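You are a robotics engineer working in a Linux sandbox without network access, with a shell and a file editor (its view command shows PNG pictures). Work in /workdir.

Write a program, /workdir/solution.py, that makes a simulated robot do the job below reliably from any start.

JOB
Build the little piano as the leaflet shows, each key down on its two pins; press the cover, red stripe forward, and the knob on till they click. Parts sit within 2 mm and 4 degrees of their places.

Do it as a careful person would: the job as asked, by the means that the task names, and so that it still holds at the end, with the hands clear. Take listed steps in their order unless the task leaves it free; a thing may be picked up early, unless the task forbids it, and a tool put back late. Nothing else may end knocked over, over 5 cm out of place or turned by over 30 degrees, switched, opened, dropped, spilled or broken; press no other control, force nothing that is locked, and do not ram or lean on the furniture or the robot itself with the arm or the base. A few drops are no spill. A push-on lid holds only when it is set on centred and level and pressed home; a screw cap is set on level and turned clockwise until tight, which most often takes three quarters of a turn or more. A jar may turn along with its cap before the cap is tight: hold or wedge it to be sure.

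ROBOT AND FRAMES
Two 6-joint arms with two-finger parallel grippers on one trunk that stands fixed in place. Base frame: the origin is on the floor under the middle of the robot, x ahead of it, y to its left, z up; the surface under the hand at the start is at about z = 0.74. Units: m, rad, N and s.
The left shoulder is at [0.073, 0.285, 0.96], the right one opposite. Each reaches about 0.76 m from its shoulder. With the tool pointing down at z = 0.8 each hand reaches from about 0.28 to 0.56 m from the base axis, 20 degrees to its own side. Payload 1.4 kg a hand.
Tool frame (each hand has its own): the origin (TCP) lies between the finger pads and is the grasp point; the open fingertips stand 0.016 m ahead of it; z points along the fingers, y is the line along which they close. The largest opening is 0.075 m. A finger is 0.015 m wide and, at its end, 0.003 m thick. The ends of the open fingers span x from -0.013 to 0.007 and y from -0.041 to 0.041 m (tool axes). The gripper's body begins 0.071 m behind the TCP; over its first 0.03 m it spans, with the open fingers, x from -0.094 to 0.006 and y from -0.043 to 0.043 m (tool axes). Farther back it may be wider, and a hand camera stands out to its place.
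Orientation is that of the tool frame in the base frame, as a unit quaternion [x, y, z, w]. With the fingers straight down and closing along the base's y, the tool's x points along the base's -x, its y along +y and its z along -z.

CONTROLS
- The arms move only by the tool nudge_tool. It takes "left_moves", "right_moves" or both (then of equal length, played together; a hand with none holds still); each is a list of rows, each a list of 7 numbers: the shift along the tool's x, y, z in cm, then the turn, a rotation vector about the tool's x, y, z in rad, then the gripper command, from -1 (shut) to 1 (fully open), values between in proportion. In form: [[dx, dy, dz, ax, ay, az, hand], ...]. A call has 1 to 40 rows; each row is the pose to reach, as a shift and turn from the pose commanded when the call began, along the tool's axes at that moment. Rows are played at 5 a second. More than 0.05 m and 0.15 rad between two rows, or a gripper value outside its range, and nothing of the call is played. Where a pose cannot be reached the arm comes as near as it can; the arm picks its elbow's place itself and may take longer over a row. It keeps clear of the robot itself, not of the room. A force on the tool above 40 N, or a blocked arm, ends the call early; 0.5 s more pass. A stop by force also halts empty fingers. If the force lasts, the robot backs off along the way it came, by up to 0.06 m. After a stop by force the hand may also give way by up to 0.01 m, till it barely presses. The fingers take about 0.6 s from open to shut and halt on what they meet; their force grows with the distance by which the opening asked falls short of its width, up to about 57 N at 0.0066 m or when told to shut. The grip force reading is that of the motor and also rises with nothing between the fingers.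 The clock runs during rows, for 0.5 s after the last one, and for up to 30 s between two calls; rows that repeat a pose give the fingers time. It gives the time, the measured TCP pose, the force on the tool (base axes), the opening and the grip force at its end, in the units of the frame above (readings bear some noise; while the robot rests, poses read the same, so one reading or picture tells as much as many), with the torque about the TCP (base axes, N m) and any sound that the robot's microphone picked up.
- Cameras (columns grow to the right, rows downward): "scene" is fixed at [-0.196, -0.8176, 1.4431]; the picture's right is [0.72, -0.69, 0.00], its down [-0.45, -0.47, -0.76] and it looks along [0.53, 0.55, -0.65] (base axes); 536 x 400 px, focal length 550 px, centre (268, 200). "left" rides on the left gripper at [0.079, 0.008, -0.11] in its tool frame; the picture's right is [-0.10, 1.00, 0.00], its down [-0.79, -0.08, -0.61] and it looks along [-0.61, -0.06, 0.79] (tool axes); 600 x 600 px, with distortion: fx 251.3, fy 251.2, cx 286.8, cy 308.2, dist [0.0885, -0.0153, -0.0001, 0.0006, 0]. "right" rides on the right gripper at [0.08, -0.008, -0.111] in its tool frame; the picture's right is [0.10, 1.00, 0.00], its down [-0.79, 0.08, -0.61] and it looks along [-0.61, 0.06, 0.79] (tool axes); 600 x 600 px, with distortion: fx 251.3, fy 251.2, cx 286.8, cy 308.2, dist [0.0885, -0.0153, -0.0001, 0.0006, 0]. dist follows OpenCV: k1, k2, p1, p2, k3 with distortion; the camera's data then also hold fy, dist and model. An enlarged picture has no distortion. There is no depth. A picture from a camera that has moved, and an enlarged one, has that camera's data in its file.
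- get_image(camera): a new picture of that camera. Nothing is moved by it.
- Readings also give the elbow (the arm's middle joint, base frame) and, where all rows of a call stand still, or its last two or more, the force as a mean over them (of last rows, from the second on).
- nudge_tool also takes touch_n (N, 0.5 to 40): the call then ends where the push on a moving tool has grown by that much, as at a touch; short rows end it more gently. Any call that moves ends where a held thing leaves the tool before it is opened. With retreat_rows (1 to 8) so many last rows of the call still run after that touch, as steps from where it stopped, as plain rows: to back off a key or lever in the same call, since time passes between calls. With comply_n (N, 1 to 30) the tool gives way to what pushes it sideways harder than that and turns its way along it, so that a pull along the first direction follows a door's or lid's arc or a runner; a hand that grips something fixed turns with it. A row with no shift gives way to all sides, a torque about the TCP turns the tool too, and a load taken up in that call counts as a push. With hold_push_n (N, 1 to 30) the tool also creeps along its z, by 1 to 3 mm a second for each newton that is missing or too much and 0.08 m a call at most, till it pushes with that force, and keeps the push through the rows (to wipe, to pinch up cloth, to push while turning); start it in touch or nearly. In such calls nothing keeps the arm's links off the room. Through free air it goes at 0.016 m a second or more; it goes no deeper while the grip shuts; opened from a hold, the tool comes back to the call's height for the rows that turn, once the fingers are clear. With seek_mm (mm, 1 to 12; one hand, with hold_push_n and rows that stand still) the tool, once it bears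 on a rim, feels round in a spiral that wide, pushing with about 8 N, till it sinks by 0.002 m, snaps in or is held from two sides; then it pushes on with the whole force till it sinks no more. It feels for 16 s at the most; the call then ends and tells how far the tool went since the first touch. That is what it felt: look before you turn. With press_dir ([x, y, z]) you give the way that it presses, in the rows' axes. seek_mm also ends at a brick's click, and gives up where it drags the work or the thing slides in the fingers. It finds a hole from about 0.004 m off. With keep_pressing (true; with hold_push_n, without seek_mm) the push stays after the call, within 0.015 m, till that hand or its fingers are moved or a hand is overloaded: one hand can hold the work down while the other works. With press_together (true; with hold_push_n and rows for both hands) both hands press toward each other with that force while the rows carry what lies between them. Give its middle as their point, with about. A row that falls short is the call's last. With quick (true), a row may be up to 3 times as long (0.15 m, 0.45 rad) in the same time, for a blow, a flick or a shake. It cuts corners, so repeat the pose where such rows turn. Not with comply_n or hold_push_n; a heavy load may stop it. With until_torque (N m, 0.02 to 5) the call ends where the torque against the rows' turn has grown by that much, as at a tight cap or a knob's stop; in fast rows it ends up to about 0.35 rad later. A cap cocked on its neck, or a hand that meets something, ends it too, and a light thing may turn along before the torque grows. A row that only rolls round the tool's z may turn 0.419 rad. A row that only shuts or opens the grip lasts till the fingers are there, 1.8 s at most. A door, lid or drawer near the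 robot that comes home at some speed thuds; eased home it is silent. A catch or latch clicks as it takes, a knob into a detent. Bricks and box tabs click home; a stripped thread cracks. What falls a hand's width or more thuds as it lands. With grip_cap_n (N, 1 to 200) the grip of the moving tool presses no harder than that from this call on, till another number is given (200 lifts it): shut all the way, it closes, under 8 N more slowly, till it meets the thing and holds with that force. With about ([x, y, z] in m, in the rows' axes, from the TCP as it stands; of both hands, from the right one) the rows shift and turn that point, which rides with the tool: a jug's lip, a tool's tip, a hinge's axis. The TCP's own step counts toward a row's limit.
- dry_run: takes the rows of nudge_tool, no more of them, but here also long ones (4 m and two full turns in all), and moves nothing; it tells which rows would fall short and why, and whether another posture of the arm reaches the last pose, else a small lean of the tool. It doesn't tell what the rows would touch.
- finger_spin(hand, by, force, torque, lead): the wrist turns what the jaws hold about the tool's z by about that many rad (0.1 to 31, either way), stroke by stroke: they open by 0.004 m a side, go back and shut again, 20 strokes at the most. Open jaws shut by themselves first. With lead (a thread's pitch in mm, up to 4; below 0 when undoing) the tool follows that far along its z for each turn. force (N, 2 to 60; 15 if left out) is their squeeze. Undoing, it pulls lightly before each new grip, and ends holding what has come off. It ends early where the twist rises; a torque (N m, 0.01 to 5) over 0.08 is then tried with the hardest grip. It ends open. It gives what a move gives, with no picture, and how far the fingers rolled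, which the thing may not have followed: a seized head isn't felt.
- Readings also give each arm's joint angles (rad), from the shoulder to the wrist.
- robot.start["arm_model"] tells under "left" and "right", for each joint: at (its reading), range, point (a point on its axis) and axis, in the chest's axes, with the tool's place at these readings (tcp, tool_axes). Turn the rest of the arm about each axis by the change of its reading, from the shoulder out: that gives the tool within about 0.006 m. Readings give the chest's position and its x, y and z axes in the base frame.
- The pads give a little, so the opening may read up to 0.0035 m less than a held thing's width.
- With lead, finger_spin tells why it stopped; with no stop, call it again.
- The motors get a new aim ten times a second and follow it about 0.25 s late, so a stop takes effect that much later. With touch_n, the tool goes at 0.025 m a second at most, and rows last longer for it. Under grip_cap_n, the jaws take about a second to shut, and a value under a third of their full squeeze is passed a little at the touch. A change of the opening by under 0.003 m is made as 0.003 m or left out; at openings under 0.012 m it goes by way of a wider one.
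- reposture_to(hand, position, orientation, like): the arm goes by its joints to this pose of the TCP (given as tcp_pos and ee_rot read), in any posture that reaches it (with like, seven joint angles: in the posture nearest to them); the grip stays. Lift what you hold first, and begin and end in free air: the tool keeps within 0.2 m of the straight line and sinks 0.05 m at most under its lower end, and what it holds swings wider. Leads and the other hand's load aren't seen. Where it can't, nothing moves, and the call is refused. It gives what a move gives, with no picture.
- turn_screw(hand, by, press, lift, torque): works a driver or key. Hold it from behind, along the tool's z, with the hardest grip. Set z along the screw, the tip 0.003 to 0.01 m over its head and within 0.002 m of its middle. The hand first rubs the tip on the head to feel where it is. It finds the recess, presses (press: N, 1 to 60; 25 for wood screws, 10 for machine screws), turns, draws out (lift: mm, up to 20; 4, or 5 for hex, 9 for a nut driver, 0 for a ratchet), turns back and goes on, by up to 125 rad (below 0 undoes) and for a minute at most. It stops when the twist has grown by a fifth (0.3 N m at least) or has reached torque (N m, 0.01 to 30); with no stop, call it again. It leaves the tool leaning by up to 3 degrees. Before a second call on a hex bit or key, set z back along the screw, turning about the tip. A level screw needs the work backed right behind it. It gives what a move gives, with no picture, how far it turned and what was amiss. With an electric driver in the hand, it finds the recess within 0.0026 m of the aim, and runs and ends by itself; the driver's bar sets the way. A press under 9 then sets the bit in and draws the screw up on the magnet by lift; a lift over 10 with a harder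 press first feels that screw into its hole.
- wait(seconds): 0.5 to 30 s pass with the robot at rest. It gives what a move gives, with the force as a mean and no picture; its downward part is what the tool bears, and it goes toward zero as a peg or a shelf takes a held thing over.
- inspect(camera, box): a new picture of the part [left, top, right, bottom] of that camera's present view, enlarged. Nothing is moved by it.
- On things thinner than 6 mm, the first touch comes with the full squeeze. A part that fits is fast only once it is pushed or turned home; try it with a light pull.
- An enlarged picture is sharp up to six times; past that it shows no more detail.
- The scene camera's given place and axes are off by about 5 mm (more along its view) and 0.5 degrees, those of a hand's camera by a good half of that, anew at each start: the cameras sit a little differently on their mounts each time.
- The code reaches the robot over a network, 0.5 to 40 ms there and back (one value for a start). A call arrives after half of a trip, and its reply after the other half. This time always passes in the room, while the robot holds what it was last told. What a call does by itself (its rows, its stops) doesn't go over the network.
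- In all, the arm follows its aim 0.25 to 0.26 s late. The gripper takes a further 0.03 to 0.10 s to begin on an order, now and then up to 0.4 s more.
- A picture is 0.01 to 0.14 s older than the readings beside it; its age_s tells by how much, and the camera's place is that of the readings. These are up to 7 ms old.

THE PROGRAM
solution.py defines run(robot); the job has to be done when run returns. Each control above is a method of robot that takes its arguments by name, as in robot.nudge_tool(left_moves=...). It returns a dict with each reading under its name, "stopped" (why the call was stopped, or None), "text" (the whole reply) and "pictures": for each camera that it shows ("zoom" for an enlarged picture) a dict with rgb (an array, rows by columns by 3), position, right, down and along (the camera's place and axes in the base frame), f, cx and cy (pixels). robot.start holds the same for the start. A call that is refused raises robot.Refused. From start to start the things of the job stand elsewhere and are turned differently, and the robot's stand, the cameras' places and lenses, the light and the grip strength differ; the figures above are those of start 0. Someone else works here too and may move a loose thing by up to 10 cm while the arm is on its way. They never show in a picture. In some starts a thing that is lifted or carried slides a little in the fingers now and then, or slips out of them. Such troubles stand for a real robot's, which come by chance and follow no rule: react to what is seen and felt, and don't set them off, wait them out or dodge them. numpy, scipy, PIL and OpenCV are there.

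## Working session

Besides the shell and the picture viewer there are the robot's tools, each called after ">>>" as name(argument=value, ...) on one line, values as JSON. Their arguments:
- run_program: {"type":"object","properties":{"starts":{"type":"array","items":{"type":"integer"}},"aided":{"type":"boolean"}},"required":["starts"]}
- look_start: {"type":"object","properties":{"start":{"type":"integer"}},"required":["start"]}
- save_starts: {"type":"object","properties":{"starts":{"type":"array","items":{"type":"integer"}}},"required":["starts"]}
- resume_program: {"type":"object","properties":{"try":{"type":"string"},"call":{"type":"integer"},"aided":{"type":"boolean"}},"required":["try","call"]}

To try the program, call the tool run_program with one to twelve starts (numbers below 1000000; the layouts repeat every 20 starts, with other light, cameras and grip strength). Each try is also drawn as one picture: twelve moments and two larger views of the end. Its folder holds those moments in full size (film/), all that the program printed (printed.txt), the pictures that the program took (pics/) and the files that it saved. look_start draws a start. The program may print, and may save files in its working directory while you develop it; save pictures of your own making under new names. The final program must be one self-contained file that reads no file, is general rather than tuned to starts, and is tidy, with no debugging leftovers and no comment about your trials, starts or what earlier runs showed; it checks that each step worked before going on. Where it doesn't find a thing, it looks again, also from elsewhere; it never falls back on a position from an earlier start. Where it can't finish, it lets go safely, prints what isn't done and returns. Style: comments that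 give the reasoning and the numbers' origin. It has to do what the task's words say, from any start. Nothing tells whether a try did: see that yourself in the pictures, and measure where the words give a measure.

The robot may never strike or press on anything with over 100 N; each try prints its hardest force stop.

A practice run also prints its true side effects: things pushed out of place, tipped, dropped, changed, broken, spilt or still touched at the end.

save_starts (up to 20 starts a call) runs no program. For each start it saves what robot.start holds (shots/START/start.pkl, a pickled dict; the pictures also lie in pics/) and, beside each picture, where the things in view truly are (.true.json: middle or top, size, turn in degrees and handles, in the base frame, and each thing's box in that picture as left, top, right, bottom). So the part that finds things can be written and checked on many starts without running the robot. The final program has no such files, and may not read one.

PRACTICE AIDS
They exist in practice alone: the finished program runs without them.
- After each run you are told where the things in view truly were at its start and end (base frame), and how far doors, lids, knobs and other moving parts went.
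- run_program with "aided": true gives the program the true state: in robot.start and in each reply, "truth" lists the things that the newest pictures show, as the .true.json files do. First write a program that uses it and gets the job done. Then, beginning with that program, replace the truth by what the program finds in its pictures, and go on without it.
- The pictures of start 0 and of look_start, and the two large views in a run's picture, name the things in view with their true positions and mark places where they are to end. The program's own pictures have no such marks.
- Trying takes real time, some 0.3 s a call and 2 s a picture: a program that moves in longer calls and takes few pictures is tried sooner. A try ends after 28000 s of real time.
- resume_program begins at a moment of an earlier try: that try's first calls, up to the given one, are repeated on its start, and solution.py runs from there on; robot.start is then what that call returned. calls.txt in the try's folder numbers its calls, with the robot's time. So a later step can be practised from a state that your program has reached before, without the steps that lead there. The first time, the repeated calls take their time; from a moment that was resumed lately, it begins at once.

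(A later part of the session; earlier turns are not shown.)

>>> run_program(starts=[500,1741,28462,5083,739204,61125,8806,447,93168,250329,17770,6951])

```text
start 500: the program ran to its end; ended at 1154 s after 689 calls; force stops 0; side effects: none; picture: runs/071_start500/film.png
truly, at the start (base frame, m): key bed middle [0.332, -0.132, 0.765], turned 173.0 degrees; c note key middle [0.272, 0.136, 0.752], turned 0.0 degrees; sharp key middle [0.367, -0.357, 0.758], turned -88.0 degrees; d note key middle [0.479, 0.14, 0.752], turned 2.0 degrees; sharp key middle [0.367, -0.403, 0.758], turned -91.0 degrees; e note key middle [0.22, 0.134, 0.752], turned 2.0 degrees; f note key middle [0.376, 0.138, 0.752], turned 3.0 degrees; sharp key middle [0.366, -0.449, 0.758], turned -90.0 degrees; g note key middle [0.324, 0.137, 0.752], turned 1.0 degrees; sharp key middle [0.366, -0.495, 0.758], turned -92.0 degrees; a note key middle [0.427, 0.139, 0.752], turned 0.0 degrees; sharp key middle [0.366, -0.541, 0.758], turned -89.0 degrees; b note key middle [0.219, -0.428, 0.752], turned 179.0 degrees; top c note key middle [0.271, -0.428, 0.752], turned -179.0 degrees; key cover middle [0.479, -0.449, 0.754], turned -90.0 degrees; volume knob middle [0.347, 0.262, 0.753], turned -89.0 degrees
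truly, at the end (base frame, m): key bed middle [0.299, -0.113, 0.765], turned -80.0 degrees; c note key middle [0.28, -0.049, 0.767], turned -80.0 degrees; sharp key middle [0.328, -0.175, 0.773], turned -80.0 degrees; d note key middle [0.285, -0.072, 0.767], turned -80.0 degrees; sharp key middle [0.324, -0.149, 0.773], turned -80.0 degrees; e note key middle [0.289, -0.096, 0.767], turned -80.0 degrees; f note key middle [0.293, -0.119, 0.767], turned -80.0 degrees; sharp key middle [0.312, -0.082, 0.773], turned -80.0 degrees; g note key middle [0.297, -0.142, 0.767], turned -80.0 degrees; sharp key middle [0.306, -0.054, 0.773], turned -80.0 degrees; a note key middle [0.302, -0.165, 0.767], turned -80.0 degrees; sharp key middle [0.319, -0.123, 0.773], turned -80.0 degrees; b note key middle [0.306, -0.188, 0.767], turned -80.0 degrees; top c note key middle [0.31, -0.211, 0.767], turned -80.0 degrees; key cover middle [0.372, -0.116, 0.788], turned -80.0 degrees; volume knob middle [0.262, -0.017, 0.788], turned -72.0 degrees
The piano is built.

start 1741: the program ran to its end; ended at 1079 s after 709 calls; force stops 0; side effects: none; picture: runs/071_start1741/film.png
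truly, at the start (base frame, m): key bed middle [0.304, -0.035, 0.765], turned 81.0 degrees; c note key middle [0.27, 0.238, 0.752], turned -1.0 degrees; sharp key middle [0.362, -0.248, 0.758], turned -88.0 degrees; d note key middle [0.478, 0.238, 0.752], turned 1.0 degrees; sharp key middle [0.362, -0.294, 0.758], turned -91.0 degrees; e note key middle [0.218, 0.238, 0.752], turned 1.0 degrees; f note key middle [0.374, 0.238, 0.752], turned 2.0 degrees; sharp key middle [0.363, -0.34, 0.758], turned -90.0 degrees; g note key middle [0.323, 0.248, 0.752], turned -3.0 degrees; sharp key middle [0.362, -0.386, 0.758], turned -92.0 degrees; a note key middle [0.426, 0.238, 0.752], turned -1.0 degrees; sharp key middle [0.294, -0.426, 0.758], turned 91.0 degrees; b note key middle [0.215, -0.32, 0.752], turned 179.0 degrees; top c note key middle [0.267, -0.32, 0.752], turned -179.0 degrees; key cover middle [0.475, -0.34, 0.754], turned -90.0 degrees; volume knob middle [0.348, 0.363, 0.753], turned -90.0 degrees
truly, at the end (base frame, m): key bed middle [0.292, -0.036, 0.765], turned -91.0 degrees; c note key middle [0.287, 0.031, 0.767], turned -91.0 degrees; sharp key middle [0.31, -0.076, 0.773], turned -91.0 degrees; d note key middle [0.287, 0.007, 0.767], turned -91.0 degrees; sharp key middle [0.311, -0.007, 0.773], turned -91.0 degrees; e note key middle [0.286, -0.016, 0.767], turned -91.0 degrees; f note key middle [0.286, -0.04, 0.767], turned -91.0 degrees; sharp key middle [0.311, 0.02, 0.773], turned -91.0 degrees; g note key middle [0.285, -0.064, 0.767], turned -91.0 degrees; sharp key middle [0.31, -0.049, 0.773], turned -91.0 degrees; a note key middle [0.285, -0.087, 0.767], turned -91.0 degrees; sharp key middle [0.31, -0.103, 0.773], turned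 -91.0 degrees; b note key middle [0.285, -0.111, 0.767], turned -91.0 degrees; top c note key middle [0.285, -0.134, 0.767], turned -91.0 degrees; key cover middle [0.363, -0.053, 0.788], turned -91.0 degrees; volume knob middle [0.275, 0.066, 0.788], turned -105.0 degrees
The piano is built.

start 28462: the program ran to its end; ended at 1016 s after 630 calls; force stops 0; side effects: none; picture: runs/071_start28462/film.png
truly, at the start (base frame, m): key bed middle [0.421, -0.09, 0.765], turned -149.0 degrees; c note key middle [0.374, 0.207, 0.752], turned -3.0 degrees; sharp key middle [0.462, -0.298, 0.758], turned -88.0 degrees; d note key middle [0.582, 0.201, 0.752], turned -1.0 degrees; sharp key middle [0.462, -0.344, 0.758], turned -91.0 degrees; e note key middle [0.322, 0.208, 0.752], turned -1.0 degrees; f note key middle [0.478, 0.204, 0.752], turned 0.0 degrees; sharp key middle [0.463, -0.39, 0.758], turned -90.0 degrees; g note key middle [0.426, 0.205, 0.752], turned -2.0 degrees; sharp key middle [0.462, -0.436, 0.758], turned -92.0 degrees; a note key middle [0.53, 0.202, 0.752], turned -3.0 degrees; sharp key middle [0.462, -0.482, 0.758], turned -89.0 degrees; b note key middle [0.315, -0.37, 0.752], turned 179.0 degrees; top c note key middle [0.367, -0.37, 0.752], turned -179.0 degrees; key cover middle [0.575, -0.39, 0.754], turned -90.0 degrees; volume knob middle [0.515, 0.32, 0.753], turned -7.0 degrees
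truly, at the end (base frame, m): key bed middle [0.38, -0.044, 0.765], turned -91.0 degrees; c note key middle [0.375, 0.022, 0.767], turned -91.0 degrees; sharp key middle [0.398, -0.111, 0.773], turned -90.0 degrees; d note key middle [0.374, -0.001, 0.767], turned -91.0 degrees; sharp key middle [0.398, -0.057, 0.773], turned -90.0 degrees; e note key middle [0.374, -0.025, 0.767], turned -91.0 degrees; f note key middle [0.374, -0.048, 0.767], turned -90.0 degrees; sharp key middle [0.398, -0.084, 0.773], turned -90.0 degrees; g note key middle [0.374, -0.072, 0.767], turned -91.0 degrees; sharp key middle [0.399, 0.012, 0.773], turned -91.0 degrees; a note key middle [0.374, -0.096, 0.767], turned -90.0 degrees; sharp key middle [0.399, -0.016, 0.773], turned -90.0 degrees; b note key middle [0.373, -0.119, 0.767], turned -90.0 degrees; top c note key middle [0.373, -0.143, 0.767], turned -91.0 degrees; key cover middle [0.451, -0.061, 0.788], turned -91.0 degrees; volume knob middle [0.363, 0.057, 0.788], turned -12.0 degrees
The piano is built.

start 5083: the program ran to its end; ended at 1160 s after 713 calls; force stops 0; side effects: none; picture: runs/071_start5083/film.png
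truly, at the start (base frame, m): key bed middle [0.472, 0.038, 0.765], turned -14.0 degrees; c note key middle [0.367, 0.34, 0.752], turned -4.0 degrees; sharp key middle [0.46, -0.149, 0.758], turned -85.0 degrees; d note key middle [0.574, 0.328, 0.752], turned -2.0 degrees; sharp key middle [0.462, -0.195, 0.758], turned -88.0 degrees; e note key middle [0.315, 0.343, 0.752], turned -2.0 degrees; f note key middle [0.47, 0.334, 0.752], turned -1.0 degrees; sharp key middle [0.465, -0.224, 0.758], turned 95.0 degrees; g note key middle [0.418, 0.337, 0.752], turned -3.0 degrees; sharp key middle [0.467, -0.287, 0.758], turned -89.0 degrees; a note key middle [0.454, 0.467, 0.752], turned 87.0 degrees; sharp key middle [0.469, -0.333, 0.758], turned -86.0 degrees; b note key middle [0.316, -0.229, 0.752], turned -178.0 degrees; top c note key middle [0.364, -0.272, 0.752], turned 180.0 degrees; key cover middle [0.577, -0.235, 0.754], turned -87.0 degrees; volume knob middle [0.582, 0.441, 0.753], turned -39.0 degrees
truly, at the end (base frame, m): key bed middle [0.38, 0.019, 0.765], turned -88.0 degrees; c note key middle [0.372, 0.085, 0.767], turned -88.0 degrees; sharp key middle [0.398, 0.048, 0.773], turned -88.0 degrees; d note key middle [0.373, 0.062, 0.767], turned -89.0 degrees; sharp key middle [0.399, -0.02, 0.773], turned -88.0 degrees; e note key middle [0.373, 0.038, 0.767], turned -88.0 degrees; f note key middle [0.374, 0.014, 0.767], turned -88.0 degrees; sharp key middle [0.401, -0.047, 0.773], turned -88.0 degrees; g note key middle [0.375, -0.009, 0.767], turned -88.0 degrees; sharp key middle [0.399, 0.007, 0.773], turned -88.0 degrees; a note key middle [0.375, -0.032, 0.767], turned -88.0 degrees; sharp key middle [0.397, 0.076, 0.773],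 turned -88.0 degrees; b note key middle [0.377, -0.056, 0.767], turned -88.0 degrees; top c note key middle [0.377, -0.079, 0.767], turned -89.0 degrees; key cover middle [0.452, 0.005, 0.788], turned -88.0 degrees; volume knob middle [0.359, 0.12, 0.788], turned -54.0 degrees
The piano is built.

start 739204: the program ran to its end; ended at 1074 s after 669 calls; force stops 0; side effects: none; picture: runs/071_start739204/film.png
truly, at the start (base frame, m): key bed middle [0.439, -0.056, 0.765], turned -3.0 degrees; c note key middle [0.419, 0.246, 0.752], turned -2.0 degrees; sharp key middle [0.514, -0.258, 0.758], turned -89.0 degrees; d note key middle [0.627, 0.243, 0.752], turned 0.0 degrees; sharp key middle [0.514, -0.304, 0.758], turned -92.0 degrees; e note key middle [0.367, 0.247, 0.752], turned 0.0 degrees; f note key middle [0.523, 0.245, 0.752], turned 1.0 degrees; sharp key middle [0.513, -0.35, 0.758], turned -91.0 degrees; g note key middle [0.471, 0.245, 0.752], turned -1.0 degrees; sharp key middle [0.512, -0.396, 0.758], turned -93.0 degrees; a note key middle [0.575, 0.244, 0.752], turned -2.0 degrees; sharp key middle [0.512, -0.442, 0.758], turned -90.0 degrees; b note key middle [0.366, -0.328, 0.752], turned 178.0 degrees; top c note key middle [0.418, -0.328, 0.752], turned -180.0 degrees; key cover middle [0.625, -0.351, 0.754], turned -91.0 degrees; volume knob middle [0.499, 0.37, 0.753], turned -91.0 degrees
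truly, at the end (base frame, m): key bed middle [0.419, -0.024, 0.765], turned -91.0 degrees; c note key middle [0.414, 0.043, 0.767], turned -91.0 degrees; sharp key middle [0.437, -0.09, 0.773], turned -90.0 degrees; d note key middle [0.413, 0.019, 0.767], turned -91.0 degrees; sharp key middle [0.437, -0.063, 0.773], turned -91.0 degrees; e note key middle [0.413, -0.004, 0.767], turned -91.0 degrees; f note key middle [0.413, -0.027, 0.767], turned -91.0 degrees; sharp key middle [0.438, 0.005, 0.773], turned -90.0 degrees; g note key middle [0.413, -0.051, 0.767], turned -90.0 degrees; sharp key middle [0.438, 0.033, 0.773], turned -91.0 degrees; a note key middle [0.412, -0.075, 0.767], turned -91.0 degrees; sharp key middle [0.437, -0.036, 0.773], turned -91.0 degrees; b note key middle [0.412, -0.099, 0.767], turned -91.0 degrees; top c note key middle [0.412, -0.122, 0.767], turned -91.0 degrees; key cover middle [0.49, -0.04, 0.788], turned -91.0 degrees; volume knob middle [0.401, 0.078, 0.788], turned -102.0 degrees
The piano is built.

start 61125: the program ran to its end; ended at 992 s after 596 calls; force stops 0; side effects: none; picture: runs/071_start61125/film.png
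truly, at the start (base frame, m): key bed middle [0.398, 0.016, 0.765], turned -95.0 degrees; c note key middle [0.314, 0.307, 0.752], turned -2.0 degrees; sharp key middle [0.412, -0.198, 0.758], turned -88.0 degrees; d note key middle [0.522, 0.303, 0.752], turned 0.0 degrees; sharp key middle [0.412, -0.244, 0.758], turned -91.0 degrees; e note key middle [0.262, 0.308, 0.752], turned 0.0 degrees; f note key middle [0.418, 0.305, 0.752], turned 1.0 degrees; sharp key middle [0.413, -0.29, 0.758], turned -90.0 degrees; g note key middle [0.37, 0.342, 0.752], turned 2.0 degrees; sharp key middle [0.412, -0.336, 0.758], turned -92.0 degrees; a note key middle [0.47, 0.304, 0.752], turned -2.0 degrees; sharp key middle [0.412, -0.382, 0.758], turned -89.0 degrees; b note key middle [0.265, -0.27, 0.752], turned 179.0 degrees; top c note key middle [0.317, -0.27, 0.752], turned -179.0 degrees; key cover middle [0.525, -0.29, 0.754], turned -90.0 degrees; volume knob middle [0.47, 0.42, 0.753], turned 56.0 degrees
truly, at the end (base frame, m): key bed middle [0.326, -0.001, 0.765], turned -89.0 degrees; c note key middle [0.319, 0.066, 0.767], turned -89.0 degrees; sharp key middle [0.345, -0.04, 0.773], turned -89.0 degrees; d note key middle [0.319, 0.042, 0.767], turned -89.0 degrees; sharp key middle [0.346, -0.067, 0.773], turned -89.0 degrees; e note key middle [0.32, 0.019, 0.767], turned -89.0 degrees; f note key middle [0.32, -0.005, 0.767], turned -89.0 degrees; sharp key middle [0.345, -0.013, 0.773], turned -89.0 degrees; g note key middle [0.321, -0.028, 0.767], turned -89.0 degrees; sharp key middle [0.344, 0.057, 0.773], turned -89.0 degrees; a note key middle [0.321, -0.052, 0.767], turned -89.0 degrees; sharp key middle [0.344, 0.029, 0.773], turned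 -89.0 degrees; b note key middle [0.321, -0.075, 0.767], turned -89.0 degrees; top c note key middle [0.322, -0.099, 0.767], turned -89.0 degrees; key cover middle [0.398, -0.015, 0.788], turned -89.0 degrees; volume knob middle [0.306, 0.101, 0.788], turned 39.0 degrees
The piano is built.

start 8806: the program ran to its end; ended at 1201 s after 710 calls; force stops 0; side effects: none; picture: runs/071_start8806/film.png
truly, at the start (base frame, m): key bed middle [0.335, 0.064, 0.765], turned -84.0 degrees; c note key middle [0.274, 0.35, 0.752], turned -4.0 degrees; sharp key middle [0.385, -0.138, 0.758], turned 73.0 degrees; d note key middle [0.482, 0.34, 0.752], turned -2.0 degrees; sharp key middle [0.363, -0.194, 0.758], turned -91.0 degrees; e note key middle [0.222, 0.352, 0.752], turned -2.0 degrees; f note key middle [0.394, 0.428, 0.753], turned -3.0 degrees; sharp key middle [0.382, -0.245, 0.758], turned -91.0 degrees; g note key middle [0.326, 0.347, 0.752], turned -3.0 degrees; sharp key middle [0.363, -0.286, 0.758], turned -92.0 degrees; a note key middle [0.43, 0.343, 0.752], turned -4.0 degrees; sharp key middle [0.363, -0.332, 0.758], turned -89.0 degrees; b note key middle [0.215, -0.22, 0.752], turned 179.0 degrees; top c note key middle [0.271, -0.272, 0.752], turned 180.0 degrees; key cover middle [0.475, -0.24, 0.754], turned -90.0 degrees; volume knob middle [0.474, 0.451, 0.753], turned 73.0 degrees
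truly, at the end (base frame, m): key bed middle [0.278, 0.044, 0.765], turned -88.0 degrees; c note key middle [0.269, 0.111, 0.767], turned -88.0 degrees; sharp key middle [0.298, -0.021, 0.773], turned -88.0 degrees; d note key middle [0.27, 0.086, 0.767], turned -88.0 degrees; sharp key middle [0.297, 0.033, 0.773], turned -88.0 degrees; e note key middle [0.271, 0.063, 0.767], turned -88.0 degrees; f note key middle [0.271, 0.04, 0.767], turned -88.0 degrees; sharp key middle [0.297, 0.005, 0.773], turned -88.0 degrees; g note key middle [0.272, 0.017, 0.767], turned -88.0 degrees; sharp key middle [0.295, 0.073, 0.773], turned -88.0 degrees; a note key middle [0.273, -0.007, 0.767], turned -88.0 degrees; sharp key middle [0.294, 0.102, 0.773], turned -88.0 degrees; b note key middle [0.274, -0.031, 0.767], turned -88.0 degrees; top c note key middle [0.275, -0.054, 0.767], turned -88.0 degrees; key cover middle [0.35, 0.031, 0.788], turned -88.0 degrees; volume knob middle [0.256, 0.145, 0.788], turned 55.0 degrees
The piano is built.

start 447: the program ran to its end; ended at 943 s after 587 calls; force stops 0; side effects: none; picture: runs/071_start447/film.png
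truly, at the start (base frame, m): key bed middle [0.475, 0.01, 0.765], turned -97.0 degrees; c note key middle [0.367, 0.283, 0.752], turned -1.0 degrees; sharp key middle [0.461, -0.211, 0.758], turned -87.0 degrees; d note key middle [0.58, 0.353, 0.752], turned -173.0 degrees; sharp key middle [0.461, -0.257, 0.758], turned -90.0 degrees; e note key middle [0.315, 0.283, 0.752], turned 1.0 degrees; f note key middle [0.471, 0.283, 0.752], turned 2.0 degrees; sharp key middle [0.462, -0.303, 0.758], turned -89.0 degrees; g note key middle [0.419, 0.283, 0.752], turned 0.0 degrees; sharp key middle [0.463, -0.349, 0.758], turned -91.0 degrees; a note key middle [0.523, 0.283, 0.752], turned -1.0 degrees; sharp key middle [0.464, -0.395, 0.758], turned -88.0 degrees; b note key middle [0.311, -0.261, 0.752], turned 8.0 degrees; top c note key middle [0.367, -0.285, 0.752], turned -178.0 degrees; key cover middle [0.575, -0.3, 0.754], turned -89.0 degrees; volume knob middle [0.445, 0.408, 0.753], turned -90.0 degrees
truly, at the end (base frame, m): key bed middle [0.373, -0.022, 0.765], turned -91.0 degrees; c note key middle [0.368, 0.044, 0.767], turned -91.0 degrees; sharp key middle [0.391, -0.089, 0.773], turned -91.0 degrees; d note key middle [0.367, 0.021, 0.767], turned -91.0 degrees; sharp key middle [0.391, -0.062, 0.773], turned -91.0 degrees; e note key middle [0.367, -0.003, 0.767], turned -91.0 degrees; f note key middle [0.367, -0.026, 0.767], turned -91.0 degrees; sharp key middle [0.392, 0.006, 0.773], turned -90.0 degrees; g note key middle [0.367, -0.05, 0.767], turned -91.0 degrees; sharp key middle [0.393, 0.034, 0.773], turned -91.0 degrees; a note key middle [0.366, -0.074, 0.767], turned -91.0 degrees; sharp key middle [0.391, -0.035, 0.773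], turned -91.0 degrees; b note key middle [0.367, -0.097, 0.767], turned -91.0 degrees; top c note key middle [0.366, -0.121, 0.767], turned -91.0 degrees; key cover middle [0.444, -0.039, 0.788], turned -91.0 degrees; volume knob middle [0.356, 0.079, 0.788], turned -109.0 degrees
The piano is built.

start 93168: the program ran to its end; ended at 892 s after 573 calls; force stops 0; side effects: none; picture: runs/071_start93168/film.png
truly, at the start (base frame, m): key bed middle [0.405, 0.003, 0.765], turned -17.0 degrees; c note key middle [0.32, 0.288, 0.752], turned -1.0 degrees; sharp key middle [0.417, -0.207, 0.758], turned -87.0 degrees; d note key middle [0.528, 0.288, 0.752], turned 1.0 degrees; sharp key middle [0.417, -0.253, 0.758], turned -90.0 degrees; e note key middle [0.268, 0.288, 0.752], turned 1.0 degrees; f note key middle [0.424, 0.288, 0.752], turned 2.0 degrees; sharp key middle [0.418, -0.299, 0.758], turned -89.0 degrees; g note key middle [0.372, 0.288, 0.752], turned 0.0 degrees; sharp key middle [0.418, -0.345, 0.758], turned -91.0 degrees; a note key middle [0.476, 0.288, 0.752], turned -1.0 degrees; sharp key middle [0.419, -0.391, 0.758], turned -88.0 degrees; b note key middle [0.27, -0.281, 0.752], turned 180.0 degrees; top c note key middle [0.322, -0.28, 0.752], turned -178.0 degrees; key cover middle [0.53, -0.298, 0.754], turned -89.0 degrees; volume knob middle [0.398, 0.413, 0.753], turned -90.0 degrees
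truly, at the end (base frame, m): key bed middle [0.336, -0.014, 0.765], turned -91.0 degrees; c note key middle [0.331, 0.052, 0.767], turned -91.0 degrees; sharp key middle [0.354, -0.054, 0.773], turned -91.0 degrees; d note key middle [0.331, 0.028, 0.767], turned -91.0 degrees; sharp key middle [0.355, -0.027, 0.773], turned -91.0 degrees; e note key middle [0.33, 0.005, 0.767], turned -91.0 degrees; f note key middle [0.33, -0.018, 0.767], turned -91.0 degrees; sharp key middle [0.353, -0.081, 0.773], turned -91.0 degrees; g note key middle [0.33, -0.042, 0.767], turned -91.0 degrees; sharp key middle [0.355, 0.014, 0.773], turned -91.0 degrees; a note key middle [0.329, -0.066, 0.767], turned -91.0 degrees; sharp key middle [0.356, 0.042, 0.773], turned -91.0 degrees; b note key middle [0.328, -0.089, 0.767], turned -91.0 degrees; top c note key middle [0.328, -0.112, 0.767], turned -91.0 degrees; key cover middle [0.407, -0.032, 0.788], turned -91.0 degrees; volume knob middle [0.32, 0.088, 0.788], turned -110.0 degrees
The piano is built.

start 250329: the program ran to its end; ended at 985 s after 614 calls; force stops 0; side effects: none; picture: runs/071_start250329/film.png
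truly, at the start (base frame, m): key bed middle [0.341, -0.075, 0.765], turned -91.0 degrees; c note key middle [0.32, 0.188, 0.752], turned -1.0 degrees; sharp key middle [0.414, -0.294, 0.758], turned -86.0 degrees; d note key middle [0.528, 0.188, 0.752], turned 1.0 degrees; sharp key middle [0.416, -0.34, 0.758], turned -89.0 degrees; e note key middle [0.268, 0.188, 0.752], turned 1.0 degrees; f note key middle [0.424, 0.188, 0.752], turned 2.0 degrees; sharp key middle [0.417, -0.386, 0.758], turned -88.0 degrees; g note key middle [0.372, 0.188, 0.752], turned 0.0 degrees; sharp key middle [0.419, -0.432, 0.758], turned -90.0 degrees; a note key middle [0.476, 0.188, 0.752], turned -1.0 degrees; sharp key middle [0.42, -0.478, 0.758], turned -87.0 degrees; b note key middle [0.269, -0.371, 0.752], turned -179.0 degrees; top c note key middle [0.321, -0.369, 0.752], turned -177.0 degrees; key cover middle [0.53, -0.382, 0.754], turned -88.0 degrees; volume knob middle [0.398, 0.313, 0.753], turned -90.0 degrees
truly, at the end (base frame, m): key bed middle [0.334, -0.061, 0.765], turned -89.0 degrees; c note key middle [0.327, 0.005, 0.767], turned -89.0 degrees; sharp key middle [0.352, -0.127, 0.773], turned -90.0 degrees; d note key middle [0.327, -0.019, 0.767], turned -89.0 degrees; sharp key middle [0.352, -0.101, 0.773], turned -89.0 degrees; e note key middle [0.327, -0.042, 0.767], turned -89.0 degrees; f note key middle [0.327, -0.065, 0.767], turned -89.0 degrees; sharp key middle [0.351, -0.032, 0.773], turned -89.0 degrees; g note key middle [0.328, -0.089, 0.767], turned -89.0 degrees; sharp key middle [0.352, -0.074, 0.773], turned -89.0 degrees; a note key middle [0.328, -0.113, 0.767], turned -89.0 degrees; sharp key middle [0.351, -0.004,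 0.773], turned -89.0 degrees; b note key middle [0.328, -0.136, 0.767], turned -89.0 degrees; top c note key middle [0.329, -0.16, 0.767], turned -89.0 degrees; key cover middle [0.405, -0.076, 0.788], turned -89.0 degrees; volume knob middle [0.314, 0.04, 0.788], turned -93.0 degrees
The piano is built.

start 17770: the program ran to its end; ended at 1073 s after 652 calls; force stops 0; side effects: none; picture: runs/071_start17770/film.png
truly, at the start (base frame, m): key bed middle [0.467, -0.033, 0.765], turned 1.0 degrees; c note key middle [0.37, 0.238, 0.752], turned -1.0 degrees; sharp key middle [0.474, -0.255, 0.758], turned -89.0 degrees; d note key middle [0.578, 0.238, 0.752], turned 1.0 degrees; sharp key middle [0.473, -0.301, 0.758], turned -92.0 degrees; e note key middle [0.318, 0.238, 0.752], turned 1.0 degrees; f note key middle [0.474, 0.238, 0.752], turned 2.0 degrees; sharp key middle [0.471, -0.347, 0.758], turned -91.0 degrees; g note key middle [0.422, 0.238, 0.752], turned 0.0 degrees; sharp key middle [0.468, -0.409, 0.758], turned 88.0 degrees; a note key middle [0.526, 0.238, 0.752], turned -1.0 degrees; sharp key middle [0.469, -0.439, 0.758], turned -90.0 degrees; b note key middle [0.324, -0.324, 0.752], turned 178.0 degrees; top c note key middle [0.376, -0.325, 0.752], turned 180.0 degrees; key cover middle [0.584, -0.35, 0.754], turned -91.0 degrees; volume knob middle [0.527, 0.367, 0.753], turned 24.0 degrees
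truly, at the end (base frame, m): key bed middle [0.377, -0.003, 0.765], turned -90.0 degrees; c note key middle [0.371, 0.063, 0.767], turned -90.0 degrees; sharp key middle [0.396, 0.053, 0.773], turned -91.0 degrees; d note key middle [0.371, 0.04, 0.767], turned -90.0 degrees; sharp key middle [0.396, 0.025, 0.773], turned -90.0 degrees; e note key middle [0.371, 0.016, 0.767], turned -90.0 degrees; f note key middle [0.371, -0.007, 0.767], turned -90.0 degrees; sharp key middle [0.395, -0.043, 0.773], turned -90.0 degrees; g note key middle [0.371, -0.031, 0.767], turned -90.0 degrees; sharp key middle [0.395, -0.07, 0.773], turned -90.0 degrees; a note key middle [0.37, -0.055, 0.767], turned -90.0 degrees; sharp key middle [0.395, -0.016, 0.773], turned -90.0 degrees; b note key middle [0.37, -0.078, 0.767], turned -91.0 degrees; top c note key middle [0.37, -0.101, 0.767], turned -90.0 degrees; key cover middle [0.449, -0.019, 0.788], turned -90.0 degrees; volume knob middle [0.359, 0.098, 0.788], turned 16.0 degrees
The piano is built.

start 6951: the program ran to its end; ended at 1192 s after 682 calls; force stops 0; side effects: none; picture: runs/071_start6951/film.png
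truly, at the start (base frame, m): key bed middle [0.509, -0.026, 0.765], turned 164.0 degrees; c note key middle [0.425, 0.235, 0.752], turned 1.0 degrees; sharp key middle [0.512, -0.248, 0.758], turned -88.0 degrees; d note key middle [0.633, 0.241, 0.752], turned 3.0 degrees; sharp key middle [0.512, -0.294, 0.758], turned -91.0 degrees; e note key middle [0.373, 0.233, 0.752], turned 3.0 degrees; f note key middle [0.529, 0.238, 0.752], turned 4.0 degrees; sharp key middle [0.513, -0.34, 0.758], turned -90.0 degrees; g note key middle [0.477, 0.236, 0.752], turned 2.0 degrees; sharp key middle [0.512, -0.386, 0.758], turned -92.0 degrees; a note key middle [0.581, 0.239, 0.752], turned 1.0 degrees; sharp key middle [0.512, -0.432, 0.758], turned -89.0 degrees; b note key middle [0.365, -0.32, 0.752], turned 179.0 degrees; top c note key middle [0.417, -0.32, 0.752], turned -179.0 degrees; key cover middle [0.625, -0.34, 0.754], turned -90.0 degrees; volume knob middle [0.633, 0.363, 0.753], turned 146.0 degrees
truly, at the end (base frame, m): key bed middle [0.432, -0.043, 0.765], turned -92.0 degrees; c note key middle [0.428, 0.024, 0.767], turned -92.0 degrees; sharp key middle [0.449, -0.083, 0.773], turned -92.0 degrees; d note key middle [0.427, 0.0, 0.767], turned -92.0 degrees; sharp key middle [0.45, -0.056, 0.773], turned -92.0 degrees; e note key middle [0.427, -0.023, 0.767], turned -92.0 degrees; f note key middle [0.426, -0.047, 0.767], turned -91.0 degrees; sharp key middle [0.448, -0.11, 0.773], turned -92.0 degrees; g note key middle [0.425, -0.07, 0.767], turned -92.0 degrees; sharp key middle [0.452, 0.014, 0.773], turned -92.0 degrees; a note key middle [0.424, -0.094, 0.767], turned -92.0 degrees; sharp key middle [0.451, -0.014, 0.773], turned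 -92.0 degrees; b note key middle [0.423, -0.117, 0.767], turned -92.0 degrees; top c note key middle [0.423, -0.141, 0.767], turned -92.0 degrees; key cover middle [0.503, -0.061, 0.788], turned -92.0 degrees; volume knob middle [0.416, 0.059, 0.788], turned 138.0 degrees
The piano is built.
```

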